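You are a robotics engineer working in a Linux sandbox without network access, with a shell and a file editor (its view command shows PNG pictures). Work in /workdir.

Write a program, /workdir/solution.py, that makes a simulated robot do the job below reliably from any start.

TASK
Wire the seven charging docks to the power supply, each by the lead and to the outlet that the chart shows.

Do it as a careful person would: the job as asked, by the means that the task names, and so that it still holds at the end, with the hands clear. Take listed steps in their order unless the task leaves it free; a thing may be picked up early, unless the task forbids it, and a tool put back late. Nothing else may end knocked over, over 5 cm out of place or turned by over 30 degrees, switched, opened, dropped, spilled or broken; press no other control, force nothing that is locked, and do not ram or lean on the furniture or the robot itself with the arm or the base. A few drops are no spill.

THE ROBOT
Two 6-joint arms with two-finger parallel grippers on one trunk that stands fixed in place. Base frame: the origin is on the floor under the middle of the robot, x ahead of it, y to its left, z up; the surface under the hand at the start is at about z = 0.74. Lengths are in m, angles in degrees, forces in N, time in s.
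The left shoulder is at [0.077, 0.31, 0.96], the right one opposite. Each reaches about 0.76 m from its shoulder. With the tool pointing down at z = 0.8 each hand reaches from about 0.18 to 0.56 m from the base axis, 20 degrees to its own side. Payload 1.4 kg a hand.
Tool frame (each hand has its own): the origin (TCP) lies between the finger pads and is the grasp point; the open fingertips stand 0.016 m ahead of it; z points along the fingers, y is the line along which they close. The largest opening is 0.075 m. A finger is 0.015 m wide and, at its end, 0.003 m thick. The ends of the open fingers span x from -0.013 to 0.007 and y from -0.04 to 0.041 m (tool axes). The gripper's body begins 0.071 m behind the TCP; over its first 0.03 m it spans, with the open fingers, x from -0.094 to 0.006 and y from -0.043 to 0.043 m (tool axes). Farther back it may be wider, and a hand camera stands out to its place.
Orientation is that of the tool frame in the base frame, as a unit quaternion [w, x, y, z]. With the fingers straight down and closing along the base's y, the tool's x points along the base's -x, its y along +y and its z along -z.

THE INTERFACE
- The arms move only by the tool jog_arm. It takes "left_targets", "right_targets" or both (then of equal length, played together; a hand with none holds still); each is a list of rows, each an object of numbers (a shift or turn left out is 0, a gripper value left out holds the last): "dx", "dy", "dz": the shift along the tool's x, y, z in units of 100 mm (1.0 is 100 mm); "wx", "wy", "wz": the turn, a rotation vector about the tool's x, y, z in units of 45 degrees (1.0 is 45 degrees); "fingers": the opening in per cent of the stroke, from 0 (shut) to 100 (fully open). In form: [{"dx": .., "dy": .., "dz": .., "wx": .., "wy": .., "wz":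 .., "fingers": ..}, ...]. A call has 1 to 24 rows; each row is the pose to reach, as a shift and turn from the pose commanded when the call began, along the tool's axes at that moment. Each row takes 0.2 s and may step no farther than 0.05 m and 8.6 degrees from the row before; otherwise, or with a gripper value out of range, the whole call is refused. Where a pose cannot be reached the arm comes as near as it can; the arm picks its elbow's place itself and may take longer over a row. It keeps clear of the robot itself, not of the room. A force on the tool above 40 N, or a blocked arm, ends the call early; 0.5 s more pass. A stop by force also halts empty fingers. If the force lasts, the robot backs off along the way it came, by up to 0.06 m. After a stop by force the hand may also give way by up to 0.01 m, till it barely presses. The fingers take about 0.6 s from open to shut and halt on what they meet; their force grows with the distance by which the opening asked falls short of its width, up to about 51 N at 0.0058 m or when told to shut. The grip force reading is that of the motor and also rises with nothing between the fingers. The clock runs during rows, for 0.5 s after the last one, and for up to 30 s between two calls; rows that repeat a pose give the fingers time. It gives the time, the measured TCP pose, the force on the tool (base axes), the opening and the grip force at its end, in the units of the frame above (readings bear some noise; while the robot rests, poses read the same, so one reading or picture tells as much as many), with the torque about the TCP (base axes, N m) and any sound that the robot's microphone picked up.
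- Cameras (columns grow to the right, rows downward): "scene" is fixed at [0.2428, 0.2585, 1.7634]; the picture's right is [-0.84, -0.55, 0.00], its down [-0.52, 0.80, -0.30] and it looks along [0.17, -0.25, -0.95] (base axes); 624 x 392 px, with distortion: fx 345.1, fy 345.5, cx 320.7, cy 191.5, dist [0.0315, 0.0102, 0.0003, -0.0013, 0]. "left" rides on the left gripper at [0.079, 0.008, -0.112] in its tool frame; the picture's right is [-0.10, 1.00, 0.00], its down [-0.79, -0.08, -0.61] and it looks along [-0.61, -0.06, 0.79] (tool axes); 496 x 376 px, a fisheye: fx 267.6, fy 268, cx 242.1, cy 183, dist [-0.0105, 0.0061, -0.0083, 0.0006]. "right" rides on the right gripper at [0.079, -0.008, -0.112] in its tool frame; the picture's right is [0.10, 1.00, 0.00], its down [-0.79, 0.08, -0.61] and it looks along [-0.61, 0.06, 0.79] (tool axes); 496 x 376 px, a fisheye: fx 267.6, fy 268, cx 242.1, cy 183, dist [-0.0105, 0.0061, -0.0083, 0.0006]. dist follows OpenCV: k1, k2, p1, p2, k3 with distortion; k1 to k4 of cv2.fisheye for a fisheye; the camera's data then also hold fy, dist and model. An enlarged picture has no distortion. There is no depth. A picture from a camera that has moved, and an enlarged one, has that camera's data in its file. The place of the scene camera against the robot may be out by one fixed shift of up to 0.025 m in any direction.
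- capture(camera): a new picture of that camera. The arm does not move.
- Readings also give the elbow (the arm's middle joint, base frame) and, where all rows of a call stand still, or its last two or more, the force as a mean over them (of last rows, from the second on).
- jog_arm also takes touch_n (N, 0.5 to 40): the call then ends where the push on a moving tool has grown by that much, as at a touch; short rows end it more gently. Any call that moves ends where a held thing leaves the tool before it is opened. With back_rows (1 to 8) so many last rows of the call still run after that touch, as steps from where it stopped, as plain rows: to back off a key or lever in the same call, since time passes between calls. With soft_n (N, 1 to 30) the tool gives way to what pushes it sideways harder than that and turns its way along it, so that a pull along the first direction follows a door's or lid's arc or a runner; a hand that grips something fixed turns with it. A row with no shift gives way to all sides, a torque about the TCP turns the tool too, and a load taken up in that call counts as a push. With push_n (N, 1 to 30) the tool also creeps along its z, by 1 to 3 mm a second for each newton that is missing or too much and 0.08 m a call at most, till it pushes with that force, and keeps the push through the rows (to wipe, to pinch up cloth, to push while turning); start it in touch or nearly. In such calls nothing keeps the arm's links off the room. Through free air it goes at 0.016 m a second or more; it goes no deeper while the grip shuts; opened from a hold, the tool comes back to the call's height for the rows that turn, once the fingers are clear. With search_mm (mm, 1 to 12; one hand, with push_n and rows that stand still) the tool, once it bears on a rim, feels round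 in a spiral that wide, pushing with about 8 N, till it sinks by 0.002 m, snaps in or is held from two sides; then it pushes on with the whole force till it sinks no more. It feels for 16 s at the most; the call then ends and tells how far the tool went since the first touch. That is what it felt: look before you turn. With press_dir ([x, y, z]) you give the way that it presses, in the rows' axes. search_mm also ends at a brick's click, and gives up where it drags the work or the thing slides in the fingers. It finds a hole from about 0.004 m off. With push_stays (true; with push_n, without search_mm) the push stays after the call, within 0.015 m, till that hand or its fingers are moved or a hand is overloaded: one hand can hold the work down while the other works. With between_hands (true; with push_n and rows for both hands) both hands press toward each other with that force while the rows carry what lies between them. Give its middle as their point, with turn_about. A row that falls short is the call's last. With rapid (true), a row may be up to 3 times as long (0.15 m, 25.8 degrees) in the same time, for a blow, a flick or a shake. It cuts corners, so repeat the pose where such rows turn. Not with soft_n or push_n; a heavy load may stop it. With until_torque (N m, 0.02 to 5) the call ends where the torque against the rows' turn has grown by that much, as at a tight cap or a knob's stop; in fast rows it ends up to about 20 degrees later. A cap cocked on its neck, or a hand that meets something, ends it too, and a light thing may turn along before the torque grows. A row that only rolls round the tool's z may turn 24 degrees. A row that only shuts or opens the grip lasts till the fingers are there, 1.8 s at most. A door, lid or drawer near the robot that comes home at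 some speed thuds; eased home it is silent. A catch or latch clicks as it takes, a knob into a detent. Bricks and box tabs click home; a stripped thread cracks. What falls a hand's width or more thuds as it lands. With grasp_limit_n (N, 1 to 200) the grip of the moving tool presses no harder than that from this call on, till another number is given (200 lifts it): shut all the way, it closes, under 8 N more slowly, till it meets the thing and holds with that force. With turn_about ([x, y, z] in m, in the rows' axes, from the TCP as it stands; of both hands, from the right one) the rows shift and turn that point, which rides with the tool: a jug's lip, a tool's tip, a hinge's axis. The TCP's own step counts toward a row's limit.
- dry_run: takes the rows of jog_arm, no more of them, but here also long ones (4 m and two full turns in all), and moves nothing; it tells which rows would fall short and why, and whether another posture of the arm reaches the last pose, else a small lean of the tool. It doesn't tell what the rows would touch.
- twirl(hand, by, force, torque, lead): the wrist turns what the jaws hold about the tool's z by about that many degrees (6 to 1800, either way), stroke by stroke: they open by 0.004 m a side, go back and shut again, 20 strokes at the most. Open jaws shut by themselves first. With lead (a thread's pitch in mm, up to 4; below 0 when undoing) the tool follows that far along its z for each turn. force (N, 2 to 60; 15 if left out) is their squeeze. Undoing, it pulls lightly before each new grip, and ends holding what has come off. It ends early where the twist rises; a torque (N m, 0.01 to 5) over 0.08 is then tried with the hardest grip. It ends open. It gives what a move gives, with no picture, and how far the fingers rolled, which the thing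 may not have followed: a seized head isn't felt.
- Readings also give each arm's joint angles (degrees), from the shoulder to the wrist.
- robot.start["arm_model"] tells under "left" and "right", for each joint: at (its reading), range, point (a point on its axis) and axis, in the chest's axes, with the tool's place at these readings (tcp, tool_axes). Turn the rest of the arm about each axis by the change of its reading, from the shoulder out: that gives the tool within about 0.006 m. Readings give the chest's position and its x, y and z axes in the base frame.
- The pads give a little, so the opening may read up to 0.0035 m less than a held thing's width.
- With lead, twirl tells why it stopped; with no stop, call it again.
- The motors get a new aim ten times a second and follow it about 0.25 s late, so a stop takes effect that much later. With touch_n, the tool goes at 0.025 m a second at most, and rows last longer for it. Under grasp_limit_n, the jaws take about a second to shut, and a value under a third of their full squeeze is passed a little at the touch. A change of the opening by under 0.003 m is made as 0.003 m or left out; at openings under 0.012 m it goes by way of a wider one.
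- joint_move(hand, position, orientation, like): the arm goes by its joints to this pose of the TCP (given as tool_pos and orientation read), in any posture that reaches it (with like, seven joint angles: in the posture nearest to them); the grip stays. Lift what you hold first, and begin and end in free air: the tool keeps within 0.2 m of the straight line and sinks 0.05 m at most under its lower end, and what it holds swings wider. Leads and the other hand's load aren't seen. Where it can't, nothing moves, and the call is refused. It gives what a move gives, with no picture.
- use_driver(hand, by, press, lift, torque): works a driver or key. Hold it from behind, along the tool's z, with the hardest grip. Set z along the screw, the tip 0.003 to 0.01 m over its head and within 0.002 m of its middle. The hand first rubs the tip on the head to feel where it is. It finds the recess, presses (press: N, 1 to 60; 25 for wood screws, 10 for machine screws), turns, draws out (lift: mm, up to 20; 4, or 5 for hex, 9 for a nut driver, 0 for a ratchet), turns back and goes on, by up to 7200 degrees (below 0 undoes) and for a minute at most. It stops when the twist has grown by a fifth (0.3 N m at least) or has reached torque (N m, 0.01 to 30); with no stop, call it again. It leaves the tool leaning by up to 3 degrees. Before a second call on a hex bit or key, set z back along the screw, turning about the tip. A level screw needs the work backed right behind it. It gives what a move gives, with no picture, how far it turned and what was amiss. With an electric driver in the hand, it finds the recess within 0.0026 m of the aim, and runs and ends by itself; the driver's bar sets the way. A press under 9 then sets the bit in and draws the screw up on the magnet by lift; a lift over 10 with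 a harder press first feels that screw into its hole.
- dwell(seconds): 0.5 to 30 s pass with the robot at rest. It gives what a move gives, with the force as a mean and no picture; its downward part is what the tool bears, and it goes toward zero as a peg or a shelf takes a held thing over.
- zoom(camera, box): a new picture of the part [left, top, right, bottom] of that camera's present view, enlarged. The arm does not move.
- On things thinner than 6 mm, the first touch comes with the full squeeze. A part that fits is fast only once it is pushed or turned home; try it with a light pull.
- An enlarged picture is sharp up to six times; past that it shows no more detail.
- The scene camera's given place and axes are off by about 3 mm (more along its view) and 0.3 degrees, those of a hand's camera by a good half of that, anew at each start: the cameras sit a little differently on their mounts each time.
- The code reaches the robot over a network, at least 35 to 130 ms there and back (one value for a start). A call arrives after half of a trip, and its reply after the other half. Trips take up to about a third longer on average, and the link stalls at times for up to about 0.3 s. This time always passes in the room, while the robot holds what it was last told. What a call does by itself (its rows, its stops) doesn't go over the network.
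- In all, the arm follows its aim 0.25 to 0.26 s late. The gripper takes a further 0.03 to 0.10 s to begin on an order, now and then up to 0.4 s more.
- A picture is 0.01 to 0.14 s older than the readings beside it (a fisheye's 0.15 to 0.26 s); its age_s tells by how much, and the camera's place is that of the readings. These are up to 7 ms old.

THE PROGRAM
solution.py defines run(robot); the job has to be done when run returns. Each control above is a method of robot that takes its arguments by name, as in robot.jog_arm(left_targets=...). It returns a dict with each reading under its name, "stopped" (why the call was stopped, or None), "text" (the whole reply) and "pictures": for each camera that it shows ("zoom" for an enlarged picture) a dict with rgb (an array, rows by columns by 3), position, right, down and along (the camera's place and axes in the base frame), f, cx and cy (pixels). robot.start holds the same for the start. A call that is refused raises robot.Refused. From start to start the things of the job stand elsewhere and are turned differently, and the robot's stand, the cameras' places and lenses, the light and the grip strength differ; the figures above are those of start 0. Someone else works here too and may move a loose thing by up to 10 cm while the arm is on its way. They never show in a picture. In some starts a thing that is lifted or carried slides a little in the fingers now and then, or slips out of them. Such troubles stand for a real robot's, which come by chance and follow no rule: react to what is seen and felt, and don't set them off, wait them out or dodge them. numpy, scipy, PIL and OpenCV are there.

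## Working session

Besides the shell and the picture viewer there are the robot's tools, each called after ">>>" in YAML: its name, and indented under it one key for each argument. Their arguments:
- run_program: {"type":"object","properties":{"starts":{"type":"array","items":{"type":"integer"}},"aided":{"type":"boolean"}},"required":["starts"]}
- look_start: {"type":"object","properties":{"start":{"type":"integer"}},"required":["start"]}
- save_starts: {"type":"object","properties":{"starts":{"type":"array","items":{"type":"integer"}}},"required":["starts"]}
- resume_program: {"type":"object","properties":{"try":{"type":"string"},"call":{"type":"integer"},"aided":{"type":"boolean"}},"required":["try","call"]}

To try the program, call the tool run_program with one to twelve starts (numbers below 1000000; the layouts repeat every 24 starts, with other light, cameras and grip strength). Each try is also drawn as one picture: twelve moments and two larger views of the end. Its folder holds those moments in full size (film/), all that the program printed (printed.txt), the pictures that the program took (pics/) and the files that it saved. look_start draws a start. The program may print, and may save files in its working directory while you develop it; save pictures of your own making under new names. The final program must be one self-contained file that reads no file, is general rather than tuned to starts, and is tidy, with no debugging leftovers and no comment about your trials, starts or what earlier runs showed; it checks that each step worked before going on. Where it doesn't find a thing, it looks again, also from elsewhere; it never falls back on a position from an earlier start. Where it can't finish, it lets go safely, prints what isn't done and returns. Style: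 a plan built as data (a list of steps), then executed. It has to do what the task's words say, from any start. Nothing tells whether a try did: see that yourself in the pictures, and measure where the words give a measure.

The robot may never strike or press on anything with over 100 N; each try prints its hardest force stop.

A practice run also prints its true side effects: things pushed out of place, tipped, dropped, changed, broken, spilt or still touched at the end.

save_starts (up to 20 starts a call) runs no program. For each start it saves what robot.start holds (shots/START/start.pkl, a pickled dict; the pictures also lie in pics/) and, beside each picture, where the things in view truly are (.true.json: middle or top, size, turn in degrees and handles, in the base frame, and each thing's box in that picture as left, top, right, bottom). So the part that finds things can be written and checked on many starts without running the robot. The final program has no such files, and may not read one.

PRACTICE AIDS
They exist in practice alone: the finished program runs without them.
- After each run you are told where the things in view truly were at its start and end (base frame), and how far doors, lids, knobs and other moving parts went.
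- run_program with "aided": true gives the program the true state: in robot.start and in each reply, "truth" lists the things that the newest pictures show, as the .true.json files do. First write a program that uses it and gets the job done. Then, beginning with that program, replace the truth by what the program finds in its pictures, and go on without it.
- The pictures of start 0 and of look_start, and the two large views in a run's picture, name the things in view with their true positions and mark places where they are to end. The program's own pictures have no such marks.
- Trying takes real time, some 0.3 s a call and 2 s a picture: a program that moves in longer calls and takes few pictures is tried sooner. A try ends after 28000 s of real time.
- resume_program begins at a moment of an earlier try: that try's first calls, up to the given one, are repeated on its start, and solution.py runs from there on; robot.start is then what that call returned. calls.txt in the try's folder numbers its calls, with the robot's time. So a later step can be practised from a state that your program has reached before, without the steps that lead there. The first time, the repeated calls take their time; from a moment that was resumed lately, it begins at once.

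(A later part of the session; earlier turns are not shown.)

```bash
cd /workdir; cat src/a_base.py src/b_station.py
```

```text
"""Wire seven charging docks to the power supply as the chart shows.

All geometry is in the station frame: its origin is the mouth of outlet 4, x points into the
sockets, y to the left and z up. The hand cameras place themselves in that frame by the sockets
and the print round them, so the errors of the arm's own readings drop out.
"""
import collections
import contextlib
import itertools

import cv2
import numpy as np
from scipy import ndimage
from scipy.optimize import least_squares
from scipy.spatial.transform import Rotation

MM = 0.001
DEG = np.pi / 180
UP = np.array([0, 0, 1.0])

# The docks from left to right, and the chart: outlet, lead, dock.
DOCKS = ("torch", "radio", "scanner", "scrubber", "mister", "battery", "pager")
CHART = ((1, "red", "radio"), (2, "green", "torch"), (3, "blue", "scrubber"),
         (4, "white", "scanner"), (5, "purple", "battery"), (6, "orange", "pager"),
         (7, "yellow", "mister"))

# Sizes of the station.
TABLE = -25 * MM
DOCK_FACE, DOCK_LEVEL = 75 * MM, 55 * MM
SOCKETS = {f"outlet {k + 1}": np.array([0, (3 - k) * 40 * MM, 0]) for k in range(7)}
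SOCKETS.update({f"{name} dock": np.array([DOCK_FACE, (3 - k) * 90 * MM, DOCK_LEVEL])
                for k, name in enumerate(DOCKS)})
HOLES = np.array(list(SOCKETS.values()))
BENCH = (-415 * MM, 410 * MM, 100 * MM)  # the wall on the right; the side and top of the things on the left


def on_station(spots, margin=0.0):
    """Whether spots of the table lie under or behind the supply or the docks' riser."""
    x, y = spots[..., 0] + margin, np.abs(spots[..., 1]) - margin
    return ((x > 0) & (y < 150 * MM)) | (x > 70 * MM)


class Trouble(Exception):
    """A step did not work out; the text says why."""


# ---------------------------------------------------------------------------------- geometry

def pose(rotation=np.eye(3), position=(0, 0, 0)):
    T = np.eye(4)
    T[:3, :3], T[:3, 3] = rotation, position
    return T


def turn(vector):
    return cv2.Rodrigues(np.asarray(vector, float))[0]


def turn_vector(rotation):
    return Rotation.from_matrix(rotation).as_rotvec()


def squared_up(matrix):
    u, _, v = np.linalg.svd(matrix)
    return u @ v


def unit(vector):
    return vector / np.linalg.norm(vector, axis=-1, keepdims=True)


def apply(T, points):
    return np.asarray(points) @ T[:3, :3].T + T[:3, 3]


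def nudged(T, step):
    """T shifted by step[:3] and turned about its own origin by step[3:], in outer axes."""
    return pose(turn(step[3:]) @ T[:3, :3], T[:3, 3] + step[:3])


def shifted(T, shift):
    return pose(T[:3, :3], T[:3, 3] + shift)


def difference(A, B):
    """The step that nudges B to A."""
    return np.r_[A[:3, 3] - B[:3, 3], turn_vector(A[:3, :3] @ B[:3, :3].T)]


def stages(A, B, stride):
    """Poses on the straight way from A to B, at most a stride apart; the last one is B."""
    gap = difference(B, A)
    count = int(np.linalg.norm(gap[:3]) / stride) + 1
    return [nudged(A, gap * (k + 1) / count) for k in range(count)]


def distance(A, B):
    return np.linalg.norm(A[:3, 3] - B[:3, 3])


def tool_pose(position, tilt, heading=0.0):
    """The tool with its fingers leaning by tilt from straight down toward the heading."""
    return pose(turn([0, 0, heading]) @ turn([0, -tilt, 0]) @ np.diag([-1.0, 1.0, -1.0]), position)


def camera_pose(picture):
    axes = np.array([picture["right"], picture["down"], picture["along"]], float).T
    return pose(squared_up(axes), picture["position"])


class View:
    """An enlarged picture and the pose of its camera."""

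    def __init__(self, picture, camera):
        self.rgb = picture["rgb"].astype(np.float32)
        self.grey = np.log(self.rgb.mean(axis=2) + 4)
        self.focal = float(picture["f"])
        self.centre = np.array([picture["cx"], picture["cy"]], float)
        self.camera = camera

    def local(self, points):
        return (np.asarray(points) - self.camera[:3, 3]) @ self.camera[:3, :3]

    def project(self, points):
        local = self.local(points)
        return local[..., :2] / np.maximum(local[..., 2:], 1e-3) * self.focal + self.centre

    def rays(self, pixels):
        flat = (np.asarray(pixels) - self.centre) / self.focal
        return np.concatenate([flat, np.ones_like(flat[..., :1])], axis=-1) @ self.camera[:3, :3].T

    def on_plane(self, pixels, axis, level):
        rays, eye = self.rays(pixels), self.camera[:3, 3]
        return eye + rays * (level - eye[axis]) / rays[..., axis:axis + 1]

    def inside(self, pixels, margin=0):
        size = np.array(self.grey.shape[::-1]) - 1
        return np.all((pixels >= margin) & (pixels <= size - margin), axis=-1)


def sample(image, pixels):
    """The image's values at pixels of any shape [..., 2]."""
    grid = np.asarray(pixels, np.float32)
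    flat = grid.reshape(-1, grid.shape[-2], 2)
    values = cv2.remap(image, flat, None, cv2.INTER_LINEAR, borderMode=cv2.BORDER_REPLICATE)
    return values.reshape(grid.shape[:-1] + image.shape[2:])


def peak_offset(before, at, after):
    """Where a parabola through three values round a peak has its top."""
    return np.clip(0.5 * (before - after) / np.minimum(before - 2 * at + after, -1e-9), -1, 1)


# ------------------------------------------------------------------------ seeing the station

def find_holes(view):
    """The middles of the dark round spots in a picture, in pixels."""
    grey = cv2.GaussianBlur(view.grey, (0, 0), 0.7)
    radii = view.focal * 3 * MM / np.geomspace(0.45, 0.12, 7)
    layers = []
    for radius in radii:
        soft = cv2.GaussianBlur(grey, (0, 0), radius / np.sqrt(2))
        xx, yy, xy = (cv2.Sobel(soft, cv2.CV_32F, *order) for order in ((2, 0), (0, 2), (1, 1)))
        layers.append(radius ** 2 / 16 * (xx + yy - np.sqrt((xx - yy) ** 2 + 4 * xy ** 2)))
    layers = np.array(layers)
    peaks = (layers == ndimage.maximum_filter(layers, size=(3, 5, 5))) & (layers > 0.04)
    angles = np.linspace(0, 2 * np.pi, 24, endpoint=False)
    fan = np.c_[np.cos(angles), np.sin(angles)][:, None] * np.linspace(0, 1.8, 19)[:, None]
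    holes = []
    for layer, row, column in zip(*np.nonzero(peaks)):
        middle, radius = np.array([column, row], float), radii[layer]
        if not view.inside(middle, 1.8 * radius):
            continue
        for _ in range(4):
            profile = sample(grey, middle + radius * fan)
            floor, rim = profile[:, :3].mean(), profile[:, 10:].max(axis=1)
            dark = np.clip(((floor + np.median(rim)) / 2 - profile) / 0.05 + 0.5, 0, 1)
            reach = np.minimum.accumulate(dark, axis=1).sum(axis=1) / 10
            middle = middle + 2 * radius * (reach[:, None] * fan[:, 10]).mean(axis=0)
        waves = np.abs(np.fft.rfft(reach)) / max(reach.sum(), 1e-6)
        if rim.min() - floor > 0.15 and waves[2] < 0.2 and np.linalg.norm(waves[3:]) < 0.04:
            if all(np.hypot(*(other - middle)) > 3 for other in holes):
                holes.append(middle)
    return np.array(holes).reshape(-1, 2)


def find_socket(view, middle, reach=6 * MM):
    """The pixel of a socket that is expected near a point, even if half hidden; else None."""
    grain = 0.15 * MM
    steps = np.arange(-reach - 4 * MM, reach + 4 * MM, grain)
    face = middle + np.stack(np.broadcast_arrays(0, steps, steps[:, None]), axis=-1)
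    patch = cv2.GaussianBlur(sample(view.grey, view.project(face)), (0, 0), 1.5)
    slopes = [cv2.Sobel(patch, cv2.CV_32F, *order) / 8 for order in ((1, 0), (0, 1))]
    size = np.hypot(*slopes)
    count, votes = len(steps), 0
    for angle in np.arange(0, 360, 7.5) * DEG:
        outward = np.array([np.cos(angle), np.sin(angle)])
        radial = np.maximum(slopes[0] * outward[0] + slopes[1] * outward[1], 0)
        vote = (radial / (size + 1e-6)) ** 6 * size / (size + 0.04)
        shift = np.c_[np.eye(2), -outward * 3 * MM / grain]
        votes = votes + cv2.warpAffine(vote.astype(np.float32), shift, (count, count)) / 48
    votes[np.hypot(steps, steps[:, None]) > reach] = 0
    row, column = np.unravel_index(votes.argmax(), votes.shape)
    if votes.max() < 0.3:
        return None
    top = np.maximum(votes[row - 4:row + 5, column - 4:column + 5] - 0.8 * votes.max(), 0)
    return view.project(np.tensordot(top / top.sum(), face[row - 4:row + 5, column - 4:column + 5]))


def fit_camera(view, points, pixels, prior, slack, noise=0.3):
    """Moves the view's camera till points fall on their pixels, within slack of the prior.

    Returns each point's remaining error in pixels and the information matrix of the fit.
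    """
    stiffness = np.diag(1 / np.square(slack))
    for lap in range(8):
        local, axes = view.local(points), view.camera[:3, :3]
        error = pixels - view.project(points)
        slope = np.zeros((len(points), 2, 3))
        slope[:, 0, 0] = slope[:, 1, 1] = 1
        slope[:, :, 2] = -local[:, :2] / local[:, 2:]
        slope = slope @ axes.T * (view.focal / local[:, 2, None, None])
        lever = (points - view.camera[:3, 3])[:, None]
        slope = np.concatenate([-slope, np.cross(slope, lever)], axis=2)
        size = np.linalg.norm(error, axis=1)
        weight = 1 / noise ** 2 / (1 + (size / max(2 * noise, 1.5 * np.median(size))) ** 4)
        seen = np.einsum("n,nij,nik->jk", weight, slope, slope)
        pull = np.einsum("n,nij,ni->j", weight, slope, error)
        pull += stiffness @ difference(prior, view.camera)
        view.camera = nudged(view.camera, np.linalg.solve(seen + stiffness, pull))
    return np.linalg.norm(pixels - view.project(points), axis=1), seen


def pair_up(view, holes, tolerance):
    """The sockets that a hole lies near in the picture, and those holes."""
    if len(holes) == 0:
        return np.zeros(0, int), holes
    gaps = np.linalg.norm(view.project(HOLES)[:, None] - holes, axis=2)
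    near = gaps.min(axis=1) < tolerance
    return np.flatnonzero(near), holes[gaps.argmin(axis=1)[near]]


def recognise_station(view):
    """Places a view by the pattern of the sockets, knowing only roughly how it is turned."""
    holes, prior = find_holes(view), view.camera
    slack = np.r_[[1.0] * 3, [5 * DEG] * 3]
    rays = view.rays(holes)
    flat = rays / rays[:, :1]
    options = []
    for a, b in np.ndindex(len(holes), len(holes)):
        step = flat[a] - flat[b]
        if step[1] < 0.1 or step[1] > 0.32 or abs(step[2]) > 0.3 * step[1]:
            continue
        for k in range(6):
            view.camera = pose(prior[:3, :3], HOLES[k] - flat[a] * 40 * MM / step[1])
            which, pixels = [k, k + 1], holes[[a, b]]
            for tolerance in (0.04, 0.02, 0.01, 0.003):
                fit_camera(view, HOLES[which], pixels, prior, slack)
                which, pixels = pair_up(view, holes, tolerance * view.focal)
                if len(which) < 3:
                    break
            else:
                if np.sum(which >= 7) >= 1 and np.sum(which < 7) >= 3:
                    options.append((len(which), view.camera, which, pixels))
    view.camera = prior
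    if not options:
        return None
    count, camera, which, pixels = max(options, key=lambda option: option[0])
    rivals = [n for n, other, _, _ in options if abs(other[1, 3] - camera[1, 3]) > 20 * MM]
    if count < max([6] + [n + 1 for n in rivals]):
        return None
    view.camera = camera
    return fit_camera(view, HOLES[which], pixels, prior, slack)
```

```bash
cd /workdir; cat src/c_plugs.py src/e_cell.py
```

```text
# -------------------------------------------------------------------------- seeing the plugs

# A plug's frame lies in the middle of its body, with x toward the barrel.
RADIUS, HALF = 7.5 * MM, 14.55 * MM
TIP = np.array([24 * MM, 0, 0])
CABLE = 2.3 * MM  # the radius of a cable
STRIDE = 5 * MM  # the step in which a cable is followed
HUES = {"red": 0, "orange": 23, "yellow": 50, "green": 138, "blue": 220, "purple": 275}
COLOURS = tuple(colour for _, colour, _ in CHART)


def plug_pose(x, y, z, heading, pitch=0.0):
    return pose(turn([0, 0, heading]) @ turn([0, -pitch, 0]), [x, y, z])


def heading_of(T):
    return np.arctan2(T[1, 0], T[0, 0])


def pitch_of(T):
    return np.arcsin(np.clip(T[2, 0], -1, 1))


def table_brightness(view, light, plain):
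    """How bright the bare table would be at each pixel."""
    step = 6
    rows, columns = np.mgrid[:light.shape[0]:step, :light.shape[1]:step]
    pixels = np.stack([columns, rows], axis=-1)
    spots = view.on_plane(pixels, 2, TABLE)
    bare = plain[::step, ::step] & (view.rays(pixels)[..., 2] < -0.1) & ~on_station(spots)
    values = light[::step, ::step]
    if bare.sum() < 50:
        return np.full_like(light, np.median(light))
    ground = np.full_like(values, np.percentile(values[bare], 65))
    for blur, low, high in ((14, 0.55, 1.35), (8, 0.75, 1.2), (6, 0.85, 1.12)):
        weight = (bare & (values > low * ground) & (values < high * ground)).astype(np.float32)
        total, count = (cv2.GaussianBlur(image, (0, 0), blur) for image in (values * weight, weight))
        ground = (total + 0.02 * ground) / (count + 0.02)
    return cv2.resize(ground, light.shape[::-1])


def colour_layers(view):
    """For each lead, an image that falls off at the lead's edge, and a mask of its colour."""
    if not hasattr(view, "layers"):
        rgb = cv2.GaussianBlur(view.rgb, (0, 0), 0.8)
        top = rgb.max(axis=2)
        plain = (top - rgb.min(axis=2) < 0.3 * top) & (top > 60)
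        cast = np.median(rgb[plain], axis=0) if plain.sum() > 500 else np.ones(3)
        rgb = (rgb * cast.mean() / cast).astype(np.float32)
        hue, saturation, value = cv2.split(cv2.cvtColor(rgb, cv2.COLOR_RGB2HSV))
        off = np.abs((hue - np.array(list(HUES.values()))[:, None, None] + 180) % 360 - 180)
        chroma = saturation * value
        vivid = (saturation > 0.3) & (chroma > 15)
        view.layers = {}
        for k, colour in enumerate(HUES):
            own = (off.argmin(axis=0) == k) & (off[k] < 35)
            softened = cv2.GaussianBlur(own.astype(np.float32), (0, 0), 0.7)
            view.layers[colour] = (chroma * np.minimum(1, 2 * softened), own & vivid)
        light = rgb.min(axis=2)
        ground = table_brightness(view, light, saturation < 0.2)
        view.layers["white"] = (light, (light > 1.14 * ground + 2) & (saturation < 0.2))
    return view.layers


def lead_masks(view, colour):
    """Where a lead shows in a picture, and where the other leads do."""
    layers = colour_layers(view)
    others = np.any([layers[other][1] for other in COLOURS if other != colour], axis=0)
    return layers[colour][1].astype(np.float32), others.astype(np.float32)


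def share_of(view, mask, frame, xs, ys, z=0):
    """The share of a level patch (in mm, in a plug's or cable's frame) that a mask covers."""
    patch = np.stack(np.broadcast_arrays(np.asarray(xs)[:, None], ys, z), axis=-1) * MM
    return sample(mask, view.project(apply(frame, patch))).mean()


def outline(view, plug):
    """Points on the outline of a plug's body, in the plug's frame, with their picture normals."""
    eye = apply(np.linalg.inv(plug), view.camera[:3, 3])
    facing = np.arctan2(eye[2], eye[1])
    spread = np.arccos(min(1.0, RADIUS / np.hypot(eye[1], eye[2])))
    points, tangents = [], []
    for angle in (facing - spread, facing + spread):
        for x in np.linspace(-HALF + 2 * MM, HALF - 2 * MM, 14):
            points.append([x, RADIUS * np.cos(angle), RADIUS * np.sin(angle)])
            tangents.append([1, 0, 0])
    for end in (-1, 1):
        far_rim = end * eye[0] > HALF
        middle, span = (facing + np.pi, np.pi - spread) if far_rim else (facing, spread)
        rim = RADIUS - 0.15 * MM
        for angle in middle + span * np.linspace(-0.85, 0.85, 16):
            points.append([end * (HALF - 0.5 * MM), rim * np.cos(angle), rim * np.sin(angle)])
            tangents.append([0, -np.sin(angle), np.cos(angle)])
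    points, tangents = np.array(points), np.array(tangents)
    pixels = view.project(apply(plug, points))
    along = unit(view.project(apply(plug, points + 0.1 * MM * tangents)) - pixels)
    normals = np.c_[along[:, 1], -along[:, 0]]
    outward = np.sum(normals * (pixels - view.project(plug[:3, 3])), axis=1)
    normals *= np.sign(outward)[:, None]

    # Where the strain relief leaves the body there is no edge to see.
    root, tail = view.project(apply(plug, [[-HALF, 0, 0], [-HALF - 25 * MM, 0, 0]]))
    share = np.clip((pixels - root) @ (tail - root) / np.sum((tail - root) ** 2), 0, 1)
    gap = np.linalg.norm(pixels - root - share[:, None] * (tail - root), axis=1)
    free = gap > 4.2 * MM * view.focal / view.local(plug[:3, 3])[2]
    return points[free], normals[free]


def fit_plug(view, colour, prior, slack, reach=4 * MM, shaded=False):
    """Fits a plug's outline to the picture's edges, within slack (plug axes) of the prior.

    Returns the pose and the share of the unhidden outline that lies on an edge. A shaded plug
    may be darker than what is behind it.
    """
    layer, plug, slack = colour_layers(view)[colour][0], prior, np.asarray(slack)
    step, agreement, others = np.zeros(6), 0.0, lead_masks(view, colour)[1]

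    def moved(step):
        return prior @ pose(turn(step[3:]), step[:3])

    for window in reach * np.array([1, 0.7, 0.45, 0.3, 0.2]) + 0.4 * MM:
        points, normals = outline(view, plug)
        pixels, scale = view.project(apply(plug, points)), view.focal / view.local(plug[:3, 3])[2]
        if not (scale > 0 and view.inside(pixels, 2).mean() > 0.7):
            return prior, 0.0
        offsets = np.arange(-np.ceil(window * scale) - 2, np.ceil(window * scale) + 2.1, 0.5)
        profile = sample(layer, pixels[:, None] + normals[:, None] * offsets[:, None])
        fall = -ndimage.gaussian_filter1d(profile, max(1.5, 0.25 * MM * scale), axis=1, order=1)
        fall = np.abs(fall) if shaded else fall
        favoured = fall * np.exp(-0.5 * (offsets / (window * scale)) ** 2)
        each, at = np.arange(len(points)), 1 + favoured[:, 1:-1].argmax(axis=1)
        strength = fall[each, at]
        edge = offsets[at] + 0.5 * peak_offset(fall[each, at - 1], strength, fall[each, at + 1])
        trust = np.clip(strength / max(0.5 * np.percentile(strength, 75), 1.0), 0, 1)
        hidden = sample(others, pixels - normals * 1 * MM * scale) > 0.5
        trust *= view.inside(pixels, 2) & ~hidden
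        found = pixels + normals * edge[:, None]

        def misses(step):
            return np.sum((view.project(apply(moved(step), points)) - found) * normals, axis=1)

        noise = max(0.5, 0.15 * window * scale)
        for _ in range(4):
            miss = misses(step)
            slope = np.array([misses(step + 1e-5 * e) - miss for e in np.eye(6)]).T / 1e-5
            weight = trust ** 2 / noise ** 2 / (1 + (miss / noise) ** 2) / 4
            normal = slope.T @ (slope * weight[:, None]) + np.diag(slack ** -2.0)
            step = step - np.linalg.solve(normal, slope.T @ (weight * miss) + step / slack ** 2)
        plug = moved(step)
        on_edge = (np.abs(misses(step)) < max(1.0, 0.4 * MM * scale)) & (trust > 0.4)
        agreement = on_edge.mean() / max(1 - 0.8 * hidden.mean(), 0.6)
    return plug, agreement


def likeness(view, masks, middles, heading):
    """How well a lying plug at each of these places explains a lead's mask: about 1 at best."""
    own, others = masks
    axis, middles = np.array([np.cos(heading), np.sin(heading), 0]), middles[:, None]
    sight = unit(middles - view.camera[:3, 3])
    across = np.cross(axis, sight)
    overhang = RADIUS * np.abs(sight @ axis) / np.linalg.norm(across, axis=-1)

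    def shares(xs, ys, beyond=0):
        x, y = (grid.ravel() * MM for grid in np.meshgrid(xs, ys))
        pixels = view.project(middles + axis * (x + beyond * overhang)[..., None] + unit(across) * y[:, None])
        return sample(own, pixels).mean(axis=1), sample(others, pixels).mean(axis=1)

    body, over_body = shares([-12, -8, -4, 0, 4, 8, 12], [-5, 0, 5])
    tail, over_tail = shares([-17, -20, -23, -27], [0], -1)
    flanks = shares([-10, -3, 3, 10], [-10, 10])[0]
    nose = shares([17, 21], [-3, 0, 3], 1)[0]
    shoulders = shares([-18, -22], [-6.5, 6.5], -1)[0]
    return (0.8 * (body + 0.7 * np.minimum(over_body, body)) + 0.2 * (tail + 0.6 * over_tail)
            - 0.6 * flanks - 0.4 * nose - 0.3 * shoulders)


def overlaps(plug, places):
    """Whether these places are too near a plug to be the middle of another one."""
    along, aside, _ = np.abs(apply(np.linalg.inv(plug), places)).T
    return (along < 27 * MM) & (aside < 11.5 * MM)


def find_plugs(view, colour, area):
    """The plugs of one colour that lie in an area (x0, x1, y0, y1), also under other leads.

    Returns (merit, pose) for each, the surest first; the merit is about 2 at best.
    """
    xs, ys = np.arange(area[0], area[1], MM), np.arange(area[2], area[3], MM)
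    ground = np.stack(np.broadcast_arrays(xs[:, None], ys, TABLE + RADIUS), axis=-1)
    pixels, masks = view.project(ground), lead_masks(view, colour)
    own, others = ((sample(mask, pixels) > 0.5) & view.inside(pixels) & ~on_station(ground) for mask in masks)
    bridged = ndimage.binary_closing(own, iterations=5) & ndimage.binary_dilation(others)
    depth = ndimage.distance_transform_edt(own | bridged)
    thick = ndimage.binary_dilation((depth > 3.9) & (ndimage.maximum_filter(depth, size=21) < 17), iterations=2)
    places, headings = ground[::2, ::2][thick[::2, ::2]], np.arange(0, 360, 10) * DEG
    if len(places) == 0:
        return []
    scores = np.array([likeness(view, masks, places, heading) for heading in headings])
    slack = np.r_[10 * MM, 10 * MM, 2.5 * MM, 1e-6, 6 * DEG, 20 * DEG]
    plugs = []
    for _ in range(8):
        way, place = np.unravel_index(scores.argmax(), scores.shape)
        if scores.max() < 0.45:
            break
        plug, agreement = fit_plug(view, colour, plug_pose(*places[place], headings[way]), slack, 3 * MM)
        merit = scores.max() + agreement
        scores[:, np.linalg.norm(places - places[place], axis=1) < 6 * MM] = 0
        if (agreement > 0.45 and merit > 1.12 and share_of(view, masks[0], plug, range(-12, 13), range(-5, 6)) > 0.4
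                and not any(overlaps(other, plug[:3, 3]) for _, other in plugs)):
            plugs.append((merit, plug))
            scores[:, overlaps(plug, places)] = 0
    return sorted(plugs, key=lambda found: -found[0])


def trace_cable(view, colour, plug, length):
    """Follows a plug's cable back over the table, as long as it shows or lies under other leads.

    Returns a frame every STRIDE, with its x toward the plug.
    """
    own, others = lead_masks(view, colour)
    bends = np.array([0, -7, 7, -16, 16, -28, 28]) * DEG
    start = apply(plug, [-HALF - STRIDE, 0, 0])
    paths, scores, gaps = np.array([[np.r_[start, heading_of(plug)]]]), np.zeros(1), np.zeros(1)
    for level in np.maximum(start[2] - 1 * MM * np.arange(length / STRIDE), TABLE + CABLE):
        headings = (paths[:, -1, 3, None] + bends).ravel()
        axes = np.c_[np.cos(headings), np.sin(headings), 0 * headings]
        points = np.repeat(paths[:, -1, :3], len(bends), axis=0) - STRIDE * axes
        points[:, 2] = level
        pixels = view.project(points[:, None] + np.cross(UP, axes)[:, None] * np.linspace(-2, 2, 5)[:, None] * MM)
        seen, hidden = (sample(mask, pixels).mean(axis=1) * view.inside(pixels[:, 2]) for mask in (own, others))
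        gaps = (np.repeat(gaps, len(bends)) + np.where(hidden > 0.4, 1, 3)) * (seen < 0.4)
        scores = (scores[:, None] - 1.5 * bends ** 2).ravel() + seen + 0.5 * hidden
        order = np.array([k for k in np.argsort(-scores) if gaps[k] < 9], int)
        if len(order) == 0:
            break
        steps = np.c_[points, headings]
        keep = order[np.sort(np.unique(np.round(steps[order] / [MM, MM, 1, 10 * DEG]), axis=0, return_index=True)[1])[:60]]
        paths = np.concatenate([paths[keep // len(bends)], steps[keep, None]], axis=1)
        scores, gaps = scores[keep], gaps[keep]
    return [plug_pose(*step) for step in np.c_[paths[0, :, :3], ndimage.uniform_filter1d(paths[0, :, 3], 4)]]


def last_crossing(view, colour, plug, covers, length):
    """How far behind a plug's middle a lead of the colours in covers still lies across it; else 0."""
    frames = [plug @ pose(position=[-back * MM, 0, 0]) for back in (5, 10, 15)] + trace_cable(view, colour, plug, length)
    return max((distance(frame, plug) for mask in (lead_masks(view, cover)[0] for cover in covers)
                for frame in frames if share_of(view, mask, frame, [-2, 0, 2], [0]) > 0.5), default=0.0)


# ------------------------------------------------------------------- getting to know the place

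TILT = 30 * DEG
WIDE = (95, 20, 395, 320)  # a part of the hand camera's picture round the fingers
# The supply, the docks on their riser and the devices in them: front, half width, top.
BLOCKS = np.array([(0, 152, 20), (70, 325, 40), (75, 305, 70), (108, 300, 160)]) * MM


def box_round(middle, reach):
    return np.asarray(middle) + np.array(list(np.ndindex(2, 2, 2))) * 2 * np.asarray(reach) - reach


def clearance(tool, plugged=()):
    """How far the hand stays from the station and the plugs in these sockets; below 0 if it hits."""
    x, y, z = apply(tool, HAND).T[:, :, None]
    gaps = [np.maximum.reduce([BLOCKS[:, 0] - x, np.abs(y) - BLOCKS[:, 1], z - BLOCKS[:, 2]]).min()]
    for socket in plugged:
        face, side, level = SOCKETS[socket]
        gaps.append(np.maximum(face - 2 * HALF - x, np.hypot(y - side, z - level) - RADIUS).min())
    return min(gaps)


def take_bearings(arm, view):
    """Places a view by the sockets it shows and teaches the arm. Returns whether that worked."""
    prior = view.camera
    if len(arm.sightings) < 5:
        result = recognise_station(view)
    else:
        holes, result = find_holes(view), None
        slack = np.r_[[2 * MM] * 3, [0.6 * DEG] * 3]
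        for tolerance in (0.025, 0.008, 0.003):
            which, pixels = pair_up(view, holes, tolerance * view.focal)
            result = fit_camera(view, HOLES[which], pixels, prior, slack) if len(which) >= 2 else None
    if result is None:
        view.camera = prior
        return False
    if len(arm.sightings) == 0:
        arm.errors[:3] = view.camera[:3, 3] - prior[:3, 3]
    arm.learn(view.camera, result[1])
    return True


def park(arm):
    """Lifts a hand out of the other one's way, beside its own shoulder."""
    rest = arm.base @ tool_pose([0.30, arm.side * 0.33, 1.0], 0)
    if np.linalg.norm(arm.tool[:3, 3] - rest[:3, 3]) > 30 * MM:
        lifted = shifted(arm.tool, UP * max(0, rest[2, 3] - 0.1 - arm.tool[2, 3]))
        arm.move(lifted, rest, pace=45 * MM)


def calibrate(arm):
    """Finds the station and looks at it from several postures to learn the arm's errors."""
    for x, y, z in ((0.36, 0.08, 0.92), (0.36, -0.03, 0.92), (0.33, 0.2, 0.92), (0.3, 0.08, 0.95)):
        arm.move(arm.base @ tool_pose([x, arm.side * y, z], 25 * DEG), pace=45 * MM)
        if take_bearings(arm, arm.look(box=WIDE)):
            break
    else:
        raise Trouble(f"the {arm.name} hand does not find the power supply")
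    for x, y, z, tilt, heading in ((-90, 0, 110, 35, -15), (-70, 60, 80, 20, 10), (-80, 150, 90, 35, -15),
                                   (-90, 200, 130, 20, -35), (-130, 120, 150, 10, 0), (-70, 90, 90, 35, 0),
                                   (-60, 20, 80, 30, 0)):
        target = tool_pose(np.array([x, arm.side * y, z]) * MM, tilt * DEG, arm.side * heading * DEG)
        if arm.reaches(target):
            arm.move(target, pace=40 * MM)
            take_bearings(arm, arm.look(box=WIDE))
    if len(arm.sightings) < 5:
        raise Trouble(f"the {arm.name} hand sees too little of the station")
```

```bash
cd /workdir; cat src/d_arm.py; cat dev/tail_rec.py; cat dev/sum.sh dev/seg.sh; cat dev/end.py
```

```text
# ----------------------------------------------------------------------------------- the arms

JOINTS = [0, 1, 3, 4, 5, 6]  # the readings hold a third joint that does not exist
STIFFNESS = np.array([80, 80, 80, 10, 10, 10])  # of the joints, in N m per radian
SHOULDER_AND_ELBOW, WRIST = [0, 1, 2], [3, 4]
POSTURE = np.array([0, 35, 100, 25, 90, 0]) * DEG  # joint angles in the middle of the work
STROKE = 75 * MM
STAND = (0.17, 0.9)  # front and top of the robot's own stand, with a margin, in the base frame


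def hand_points():
    """Points on the outside of the nearly shut fingers, the gripper's body and the camera."""
    slices = np.array(((16, -6, 6, 14), (5, -15, 6, 16), (-10, -28, 6, 19), (-30, -45, 6, 28),
                       (-55, -66, 6, 40), (-71, -94, 6, 45), (-101, -94, 6, 50)))
    slices = np.vstack([slices, (slices[1:] + slices[:-1]) / 2, (-88, 60, 95, 30), (-125, 60, 110, 30)])
    return np.array([(x, side * half, z) for z, front, back, half in slices
                     for x in np.linspace(front, back, 4) for side in np.linspace(-1, 1, 5)]) * MM


HAND = hand_points()
WRIST_MOTORS = np.array([(0, y, z) for y in (-68, 68) for z in (-130, -230)]) * MM


class Arm:
    """One arm with its camera. It moves to true poses in the station frame.

    The true pose is base @ chain(joints + offsets), with the base, the joints' offsets and the
    camera's mount learned from every picture that shows the station.
    """

    def __init__(self, robot, name):
        self.robot, self.name = robot, name
        self.side = 1 if name == "left" else -1
        start = robot.start
        model = start["arm_model"][name]
        chest = pose(squared_up(np.array(start["chest axes"]).T), start["chest position"])
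        self.zero = np.array(model["at"])[JOINTS] * DEG
        self.limits = np.array(model["range"])[JOINTS].T * DEG
        self.pivots = apply(chest, np.array(model["point"])[JOINTS])
        self.axes = unit(np.array(model["axis"])[JOINTS] @ chest[:3, :3].T)
        self.home = chest @ pose(squared_up(np.array(model["tool_axes"]).T), model["tcp"])
        self.errors = np.zeros(18)
        self.sightings = []
        self.friction = np.array([0.42, 1.15, 1.0, 0.92, 0.62, 0.55]) * DEG
        self.bias = np.zeros(6)  # how far the command leads a joint in the middle of its friction
        self.strain = 0.0  # how far a load has bent the wrist in the last move
        self.command = None  # the commanded pose, where it is known
        self.partner = self
        self.sounds = ""
        self.read(start)
        self.lens = start["pictures"][name]
        self.mount = np.linalg.inv(self.chain(self.joints)[0]) @ camera_pose(self.lens)

    # Kinematics.

    def chain(self, joints):
        """The tool's pose in the base frame at these joint angles, and its Jacobian."""
        T, axes, pivots = np.eye(4), [], []
        for axis, pivot, angle in zip(self.axes, self.pivots, joints - self.zero):
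            axes.append(T[:3, :3] @ axis)
            pivots.append(apply(T, pivot))
            R = turn(axis * angle)
            T = T @ pose(R, pivot - R @ pivot)
        T = T @ self.home
        return T, np.vstack([np.cross(axes, T[:3, 3] - np.array(pivots)).T, np.transpose(axes)])

    def solve(self, T, joints):
        """The joint angles for a pose in the base frame, and whether they reach it."""
        for _ in range(30):
            reached, jacobian = self.chain(joints)
            error = difference(T, reached)
            if np.abs(error).max() < 1e-5:
                return joints, True
            step = np.linalg.solve(jacobian.T @ jacobian + 1e-5 * np.eye(6), jacobian.T @ error)
            joints = np.clip(joints + step * min(1, 0.5 / np.abs(step).max()), *self.limits)
        return joints, False

    def true_poses(self, joints, errors):
        """The true poses of the tool and of the camera."""
        tool = pose(turn(errors[3:6]), errors[:3]) @ self.chain(joints + errors[6:12])[0]
        return tool, tool @ pose(turn(errors[15:]), errors[12:15]) @ self.mount

    @property
    def base(self):
        return pose(turn(self.errors[3:6]), self.errors[:3])

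    @property
    def tool(self):
        return self.true_poses(self.joints, self.errors)[0]

    @property
    def camera(self):
        return self.true_poses(self.joints, self.errors)[1]

    def joints_for(self, T, near=POSTURE):
        """The joint angles for a true pose, and whether they reach it."""
        offsets = self.errors[6:12]
        joints, reached = self.solve(np.linalg.inv(self.base) @ T, near + offsets)
        return (joints - offsets, reached) if reached or near is POSTURE else self.joints_for(T)

    def slope(self, joints, point):
        """How a point of the tool moves in the station frame with each joint."""
        T, jacobian = self.chain(joints + self.errors[6:12])
        return self.base[:3, :3] @ (jacobian[:3] + np.cross(jacobian[3:].T, T[:3, :3] @ point).T)

    def reaches(self, T, elbow=45 * DEG):
        """Whether a true pose leaves the elbow this bent, and room to the limits, robot and bench."""
        _, side, level = apply(T, np.vstack([HAND, WRIST_MOTORS])).T
        if np.any((side < BENCH[0]) | ((side > BENCH[1]) & (level < BENCH[2]))):
            return False
        joints, reached = self.joints_for(T)
        low, high = self.limits + np.array([[3, 72, 3, 3, 3, 3], [-3, -3, -14, -2, -3, -3]]) * DEG
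        x, _, z = apply(self.chain(joints)[0], HAND).T
        return bool(reached and joints[2] > elbow and np.all((low < joints) & (joints < high))
                    and np.all((x > STAND[0]) | (z > STAND[1])))

    # Readings and calibration.

    def read(self, reply):
        w, x, y, z = reply[f"{self.name}_orientation"]
        T = pose(Rotation.from_quat([x, y, z, w]).as_matrix(), reply[f"{self.name}_tool_pos"])
        self.angles = reply[f"{self.name}_joint angles"]
        self.joints = self.solve(T, np.array(self.angles)[JOINTS] * DEG)[0]
        self.width = reply[f"{self.name}_width"]
        self.sounds += str(reply.get("heard", ""))

    def learn(self, camera, information):
        """Takes in one more true camera pose, measured at the present joint angles."""
        floor = np.diag(np.r_[[0.4 * MM] * 3, [0.13 * DEG] * 3] ** 2)
        spread = np.linalg.inv(information + np.diag([1e2] * 3 + [1e1] * 3)) + floor
        self.sightings.append((self.joints, camera, np.linalg.cholesky(np.linalg.inv(spread)).T))
        scale = np.r_[[1.0] * 3, 1 * DEG, 1 * DEG, 20 * DEG, 0.2 * DEG, [0.8 * DEG] * 2,
                      [3 * DEG] * 3, [1.5 * MM] * 3, [0.2 * DEG] * 3]

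        def misfit(errors):
            return np.array([weight @ difference(seen, self.true_poses(joints, errors)[1])
                             for joints, seen, weight in self.sightings])

        for _ in range(3 if len(self.sightings) < 4 else 1):
            miss = misfit(self.errors)
            slope = np.array([(misfit(self.errors + 1e-6 * e) - miss).ravel() for e in np.eye(18)]).T / 1e-6
            size = np.linalg.norm(miss, axis=1)
            weight = np.repeat(1 / (1 + (size / (8 + 2 * np.median(size))) ** 2), 6)
            if len(self.sightings) < 8:
                weight[:] = 1
            normal = slope.T @ (slope * weight[:, None]) + np.diag(scale ** -2)
            pull = slope.T @ (weight * miss.ravel()) + self.errors / scale ** 2
            self.errors = self.errors - np.linalg.solve(normal, pull)

    def look(self, points=None, box=None):
        """An enlarged picture round these points of the station frame, or of this box."""
        if box is None:
            local = apply(np.linalg.inv(self.camera), points)
            radial = np.maximum(np.hypot(local[:, 0], local[:, 1]), 1e-9)
            bent = np.arctan2(radial, local[:, 2]) / radial * self.lens["f"]
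            pixels = local[:, :2] * bent[:, None] + (self.lens["cx"], self.lens["cy"])
            size = np.array(self.lens["rgb"].shape[1::-1])
            low, high = (np.clip(corner, 0, size) for corner in (pixels.min(axis=0), pixels.max(axis=0)))
            half = np.maximum((high - low) / 2, 40)
            middle = np.clip((low + high) / 2, half, size - half)
            box = np.r_[middle - half, middle + half]
        picture = self.robot.zoom(camera=self.name, box=[int(round(side)) for side in box])["pictures"]["zoom"]
        self.joints = self.solve(camera_pose(picture) @ np.linalg.inv(self.mount), self.joints)[0]
        return View(picture, self.camera)

    # Motion.

    def settle(self):
        """Commands the pose that the arm is in. Returns whether the robot took that."""
        self.command = self.chain(self.joints)[0]
        x, y, z, w = Rotation.from_matrix(self.command[:3, :3]).as_quat().tolist()
        try:
            self.read(self.robot.joint_move(hand=self.name, position=self.command[:3, 3].tolist(),
                                            orientation=[w, x, y, z], like=list(self.angles)))
        except self.robot.Refused as refusal:
            say("settle refused", refusal)
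            return False
        return True

    def jog(self, rows):
        """Plays rows. Returns whether they ran to the end; a stop resets both arms' commands."""
        reply = self.robot.jog_arm(**{f"{self.name}_targets": rows})
        self.read(reply)
        if reply["stopped"] or "out of reach" in reply["text"]:
            say("  stop:", reply["stopped"] or reply["text"][reply["text"].find("out of reach"):][:150])
            self.command = self.partner.command = None
            self.partner.read(reply)
            return False
        return True

    def send(self, commands, opening=None):
        """Plays commanded poses (base frame). Returns whether they ran to the end."""
        known = self.command is not None or self.settle()
        steps, last = [], self.command
        for T in commands:
            gap = difference(T, last)
            count = int(max(np.linalg.norm(gap[:3]) / 0.045, np.linalg.norm(gap[3:]) / (8 * DEG))) + 1
            steps += [nudged(last, gap * (k + 1) / count) for k in range(count)]
            last = T
        for first in range(0, len(steps), 24):
            rows = []
            for T in steps[first:first + 24]:
                local = np.linalg.inv(self.command) @ T
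                values = np.r_[local[:3, 3] / 0.1, turn_vector(local[:3, :3]) / (45 * DEG)]
                rows.append(dict(zip(("dx", "dy", "dz", "wx", "wy", "wz"), values.tolist())))
                if opening is not None:
                    rows[-1]["fingers"] = 100 * opening / STROKE
            self.command = T
            if not self.jog(rows):
                return False
        if not known:
            self.command = None
        return True

    def track(self, path, free=True, opening=None):
        """Follows a path of joint angles, leading each joint by the lag that its friction causes."""
        commands, last, way = [], self.joints, np.zeros(6)
        for joints in path:
            moving = np.abs(joints - last) > 0.04 * DEG
            way = np.where(moving, np.sign(joints - last), way)
            last = np.where(moving, joints, last)
            commands.append(self.chain(np.clip(joints + self.bias + way * self.friction, *self.limits))[0])
        if not self.send(commands, opening):
            return False
        short = (path[-1] - self.joints) * np.abs(way)
        self.strain = np.abs(self.bias + short)[WRIST].max()
        if free:
            self.bias = np.clip(self.bias + 0.6 * np.clip(short, -1.5 * DEG, 1.5 * DEG), -4 * DEG, 4 * DEG)
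            self.friction = np.clip(self.friction + 0.1 * way * np.clip(short, -0.4 * DEG, 0.25 * DEG),
                                    0.2 * DEG, 1.6 * DEG)
        return True

    def move(self, *targets, pace=30 * MM, **options):
        """Goes along straight lines through true poses, pace metres a row, and ends gently."""
        marks, lengths, last = [self.joints], [0.0], self.tool
        for target in targets:
            gap = difference(target, last)
            rows = max(np.linalg.norm(gap[:3]) / pace, np.linalg.norm(gap[3:]) / (6.5 * DEG))
            count = int(rows) + 2
            for k in range(count):
                joints, reached = self.joints_for(nudged(last, gap * (k + 1) / count), marks[-1])
                if reached:
                    swing = np.abs(joints - marks[-1]).max() / (8 * DEG)
                    lengths.append(lengths[-1] + max(rows / count, swing, 1e-6))
                    marks.append(joints)
            last = target
        if not reached:
            raise Trouble(f"the {self.name} arm does not reach there")
        steady = np.linspace(0, lengths[-1], int(lengths[-1]) + 2)[1:]
        stops = np.r_[steady[:-1], steady[-1] - np.array([0.5, 0.2, 0.05, 0]) * steady[0]]
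        path = np.array([np.interp(stops, lengths, column) for column in np.transpose(marks)]).T
        if not self.track(path, **options):
            raise Trouble(f"the {self.name} arm was stopped on its way")

    def joints_toward(self, point, goal, which, axes):
        """Joint angles that bring a point of the tool to goal along some axes, by some joints."""
        joints = self.joints.copy()
        for _ in range(3):
            error = goal - apply(self.true_poses(joints, self.errors)[0], point)
            joints[which] += np.linalg.lstsq(axes @ self.slope(joints, point)[:, which], axes @ error, rcond=None)[0]
        return joints

    def creep(self, point, goal, free=True):
        """Takes a point of the tool a short way to goal with the wrist held still."""
        step = self.joints_toward(point, goal, SHOULDER_AND_ELBOW, np.eye(3)) - self.joints
        step[np.abs(step) < 0.06 * DEG] = 0
        self.track([self.joints + step * share for share in (0.1, 0.35, 0.65, 0.9, 1)], free)

    def trim(self, point, goal, axes, tolerance=0.6 * MM):
        """Brings a point of the tool to goal along two axes by the wrist, which moves finely."""
        for _ in range(5):
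            if np.abs(axes @ (goal - apply(self.tool, point))).max() < tolerance:
                break
            step = np.clip(self.joints_toward(point, goal, WRIST, axes) - self.joints, -3 * DEG, 3 * DEG)
            step[np.abs(step) < 0.1 * DEG] = 0
            self.track([self.joints + step] * 2)

    def press(self, target, point, forces):
        """Holds a true pose while a point of the tool pushes along x with these forces in turn.

        Each joint is led by just the angle that its spring needs, so the tool does not tip.
        """
        joints = self.joints_for(target, self.joints)[0]
        lead = self.slope(joints, point)[0] / STIFFNESS
        self.send([self.chain(joints + self.bias + lead * force)[0] for force in forces])

    def relax(self):
        """Takes all push off the joints."""
        self.bias = np.clip(self.bias, -0.3 * DEG, 0.3 * DEG)
        if self.command is not None or not self.settle():
            self.send([self.chain(self.joints)[0]] * 2)

    def grip(self, opening):
        self.jog([{"fingers": 100 * opening / STROKE}] * 2)




# ---- development recorder
import pickle as _pickle, time as _time, traceback as _tb
np.set_printoptions(suppress=True, precision=2, linewidth=170)
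_LOG = {"calls": [], "views": []}
class _Rec:
    def __init__(s, robot):
        s.r = robot; s.start = robot.start; s.Refused = robot.Refused
    def __getattr__(s, n):
        def f(**k):
            t = _time.time()
            r = getattr(s.r, n)(**k)
            _LOG["calls"].append((n, k, {a: b for a, b in r.items() if a != "pictures"}, _time.time() - t))
            return r
        return f
_look = Arm.look
def _rec_look(self, *a, **k):
    v = _look(self, *a, **k)
    import sys
    d = dict(hand=self.name, camera0=v.camera.copy(), tool=self.tool, focal=v.focal, centre=v.centre, n=len(_LOG["calls"]), width=self.width,
             tag="/".join(sys._getframe(i).f_code.co_name for i in (3, 2, 1)), view=v)
    for old in _LOG["views"][-8:-7]:
        if "view" in old: old["camera"] = old.pop("view").camera
    _LOG["views"].append(d)
    return v
Arm.look = _rec_look
def say(*a):
    print(f"[c{len(_LOG['calls'])} v{len(_LOG['views']) - 1}]", *a)
_run = run
def run(robot):
    global MODE
    MODE = MODE[int(round(robot.start["left_tool_pos"][0] * 1e4)) % len(MODE)]
    print("MODE", MODE)
    t = _time.time()
    try:
        _run(_Rec(robot))
    finally:
        for d in _LOG["views"]:
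            if "view" in d: d["camera"] = d.pop("view").camera
        _pickle.dump(_LOG, open("log.pkl", "wb"))
        print("real time", round(_time.time() - t), "in calls", round(sum(c[3] for c in _LOG["calls"])))
def show(p):
    return "(%.1f %.1f %.1f h%.1f p%.1f)" % (*(p[:3, 3] * 1000), heading_of(p) / DEG, pitch_of(p) / DEG)
#!/bin/bash
# condensed story of a run
for d in /workdir/runs/$1*; do echo "## $(basename $d) $(grep MODE $d/printed.txt)"; 
python3 - $d/printed.txt <<'P'
import sys,re
out=[];cur=None
for l in open(sys.argv[1]):
    m=re.match(r"\[c(\d+) v(-?\d+)\] (.*)",l)
    if not m:
        if l.startswith('not done') or 'Error' in l: out.append('\n  '+l.strip())
        continue
    c,v,t=m.groups()
    if t.startswith('====='):
        n=t.split()[1]; a=re.sub(r"[()',]",'',' '.join(t.split()[2:])).replace('outlet ','o').replace(' dock','')
        if n in('get_bearings','finish'): continue
        cur=' %s%s@%s'%({'connect':'','make_room':'room:','move_aside':'aside:'}.get(n,n+':'),a[:12],v)
        if n!='make_room': out.append(cur); cur=None
    else:
        k=None
        if t.startswith('TROUBLE'): k='[v%s %s]'%(v,t[8:].replace('the ','').replace(' plug','')[:40])
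        elif t.startswith('put'): k='+put'
        elif t.startswith('socket'): k='.'
        elif t.startswith('tug'): k='+tug'
        elif t.startswith('draw out'): k='+DRAW'
        elif t.startswith('swing'): k='~'
        elif t.startswith('too wide'): k='+wide'
        elif 'pop' in t: k='+POP'
        if k:
            if cur: out.append(cur); cur=None
            out.append(k)
print(''.join(out)[:int(2500)])
P
done
#!/bin/bash
# seg.sh run from to : printed lines between view numbers
awk -v a=$2 -v b=$3 '{ if (match($0,/ v-?[0-9]+\]/)) { v=substr($0,RSTART+2,RLENGTH-3)+0; if (v>=a && v<=b) print } }' /workdir/runs/$1/printed.txt | grep -v "stop: stopped in row . (.* hand): the arm was blocked;" | sed 's/  */ /g' | cut -c1-${4:-170}
"""the middle two check views of each try of a run"""
__name__='x'
exec(open('/workdir/dev/off.py').read())
ims=[]
for d in sorted(glob.glob('/workdir/runs/'+sys.argv[1]+'_*')):
    r=Run(d.split('/')[-1]); ks=[k for k,v in enumerate(r.views) if 'shortfalls' in v['tag']][-4:]
    for k in ks:
        im=cv2.imread(r.files[k])[::-1,::-1].copy(); cv2.putText(im,d.split('/')[-1]+' v%d'%k,(5,15),0,0.5,(0,255,255),1); ims.append(im)
mont(ims,'/workdir/v/a.png',4,rot=False)
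```

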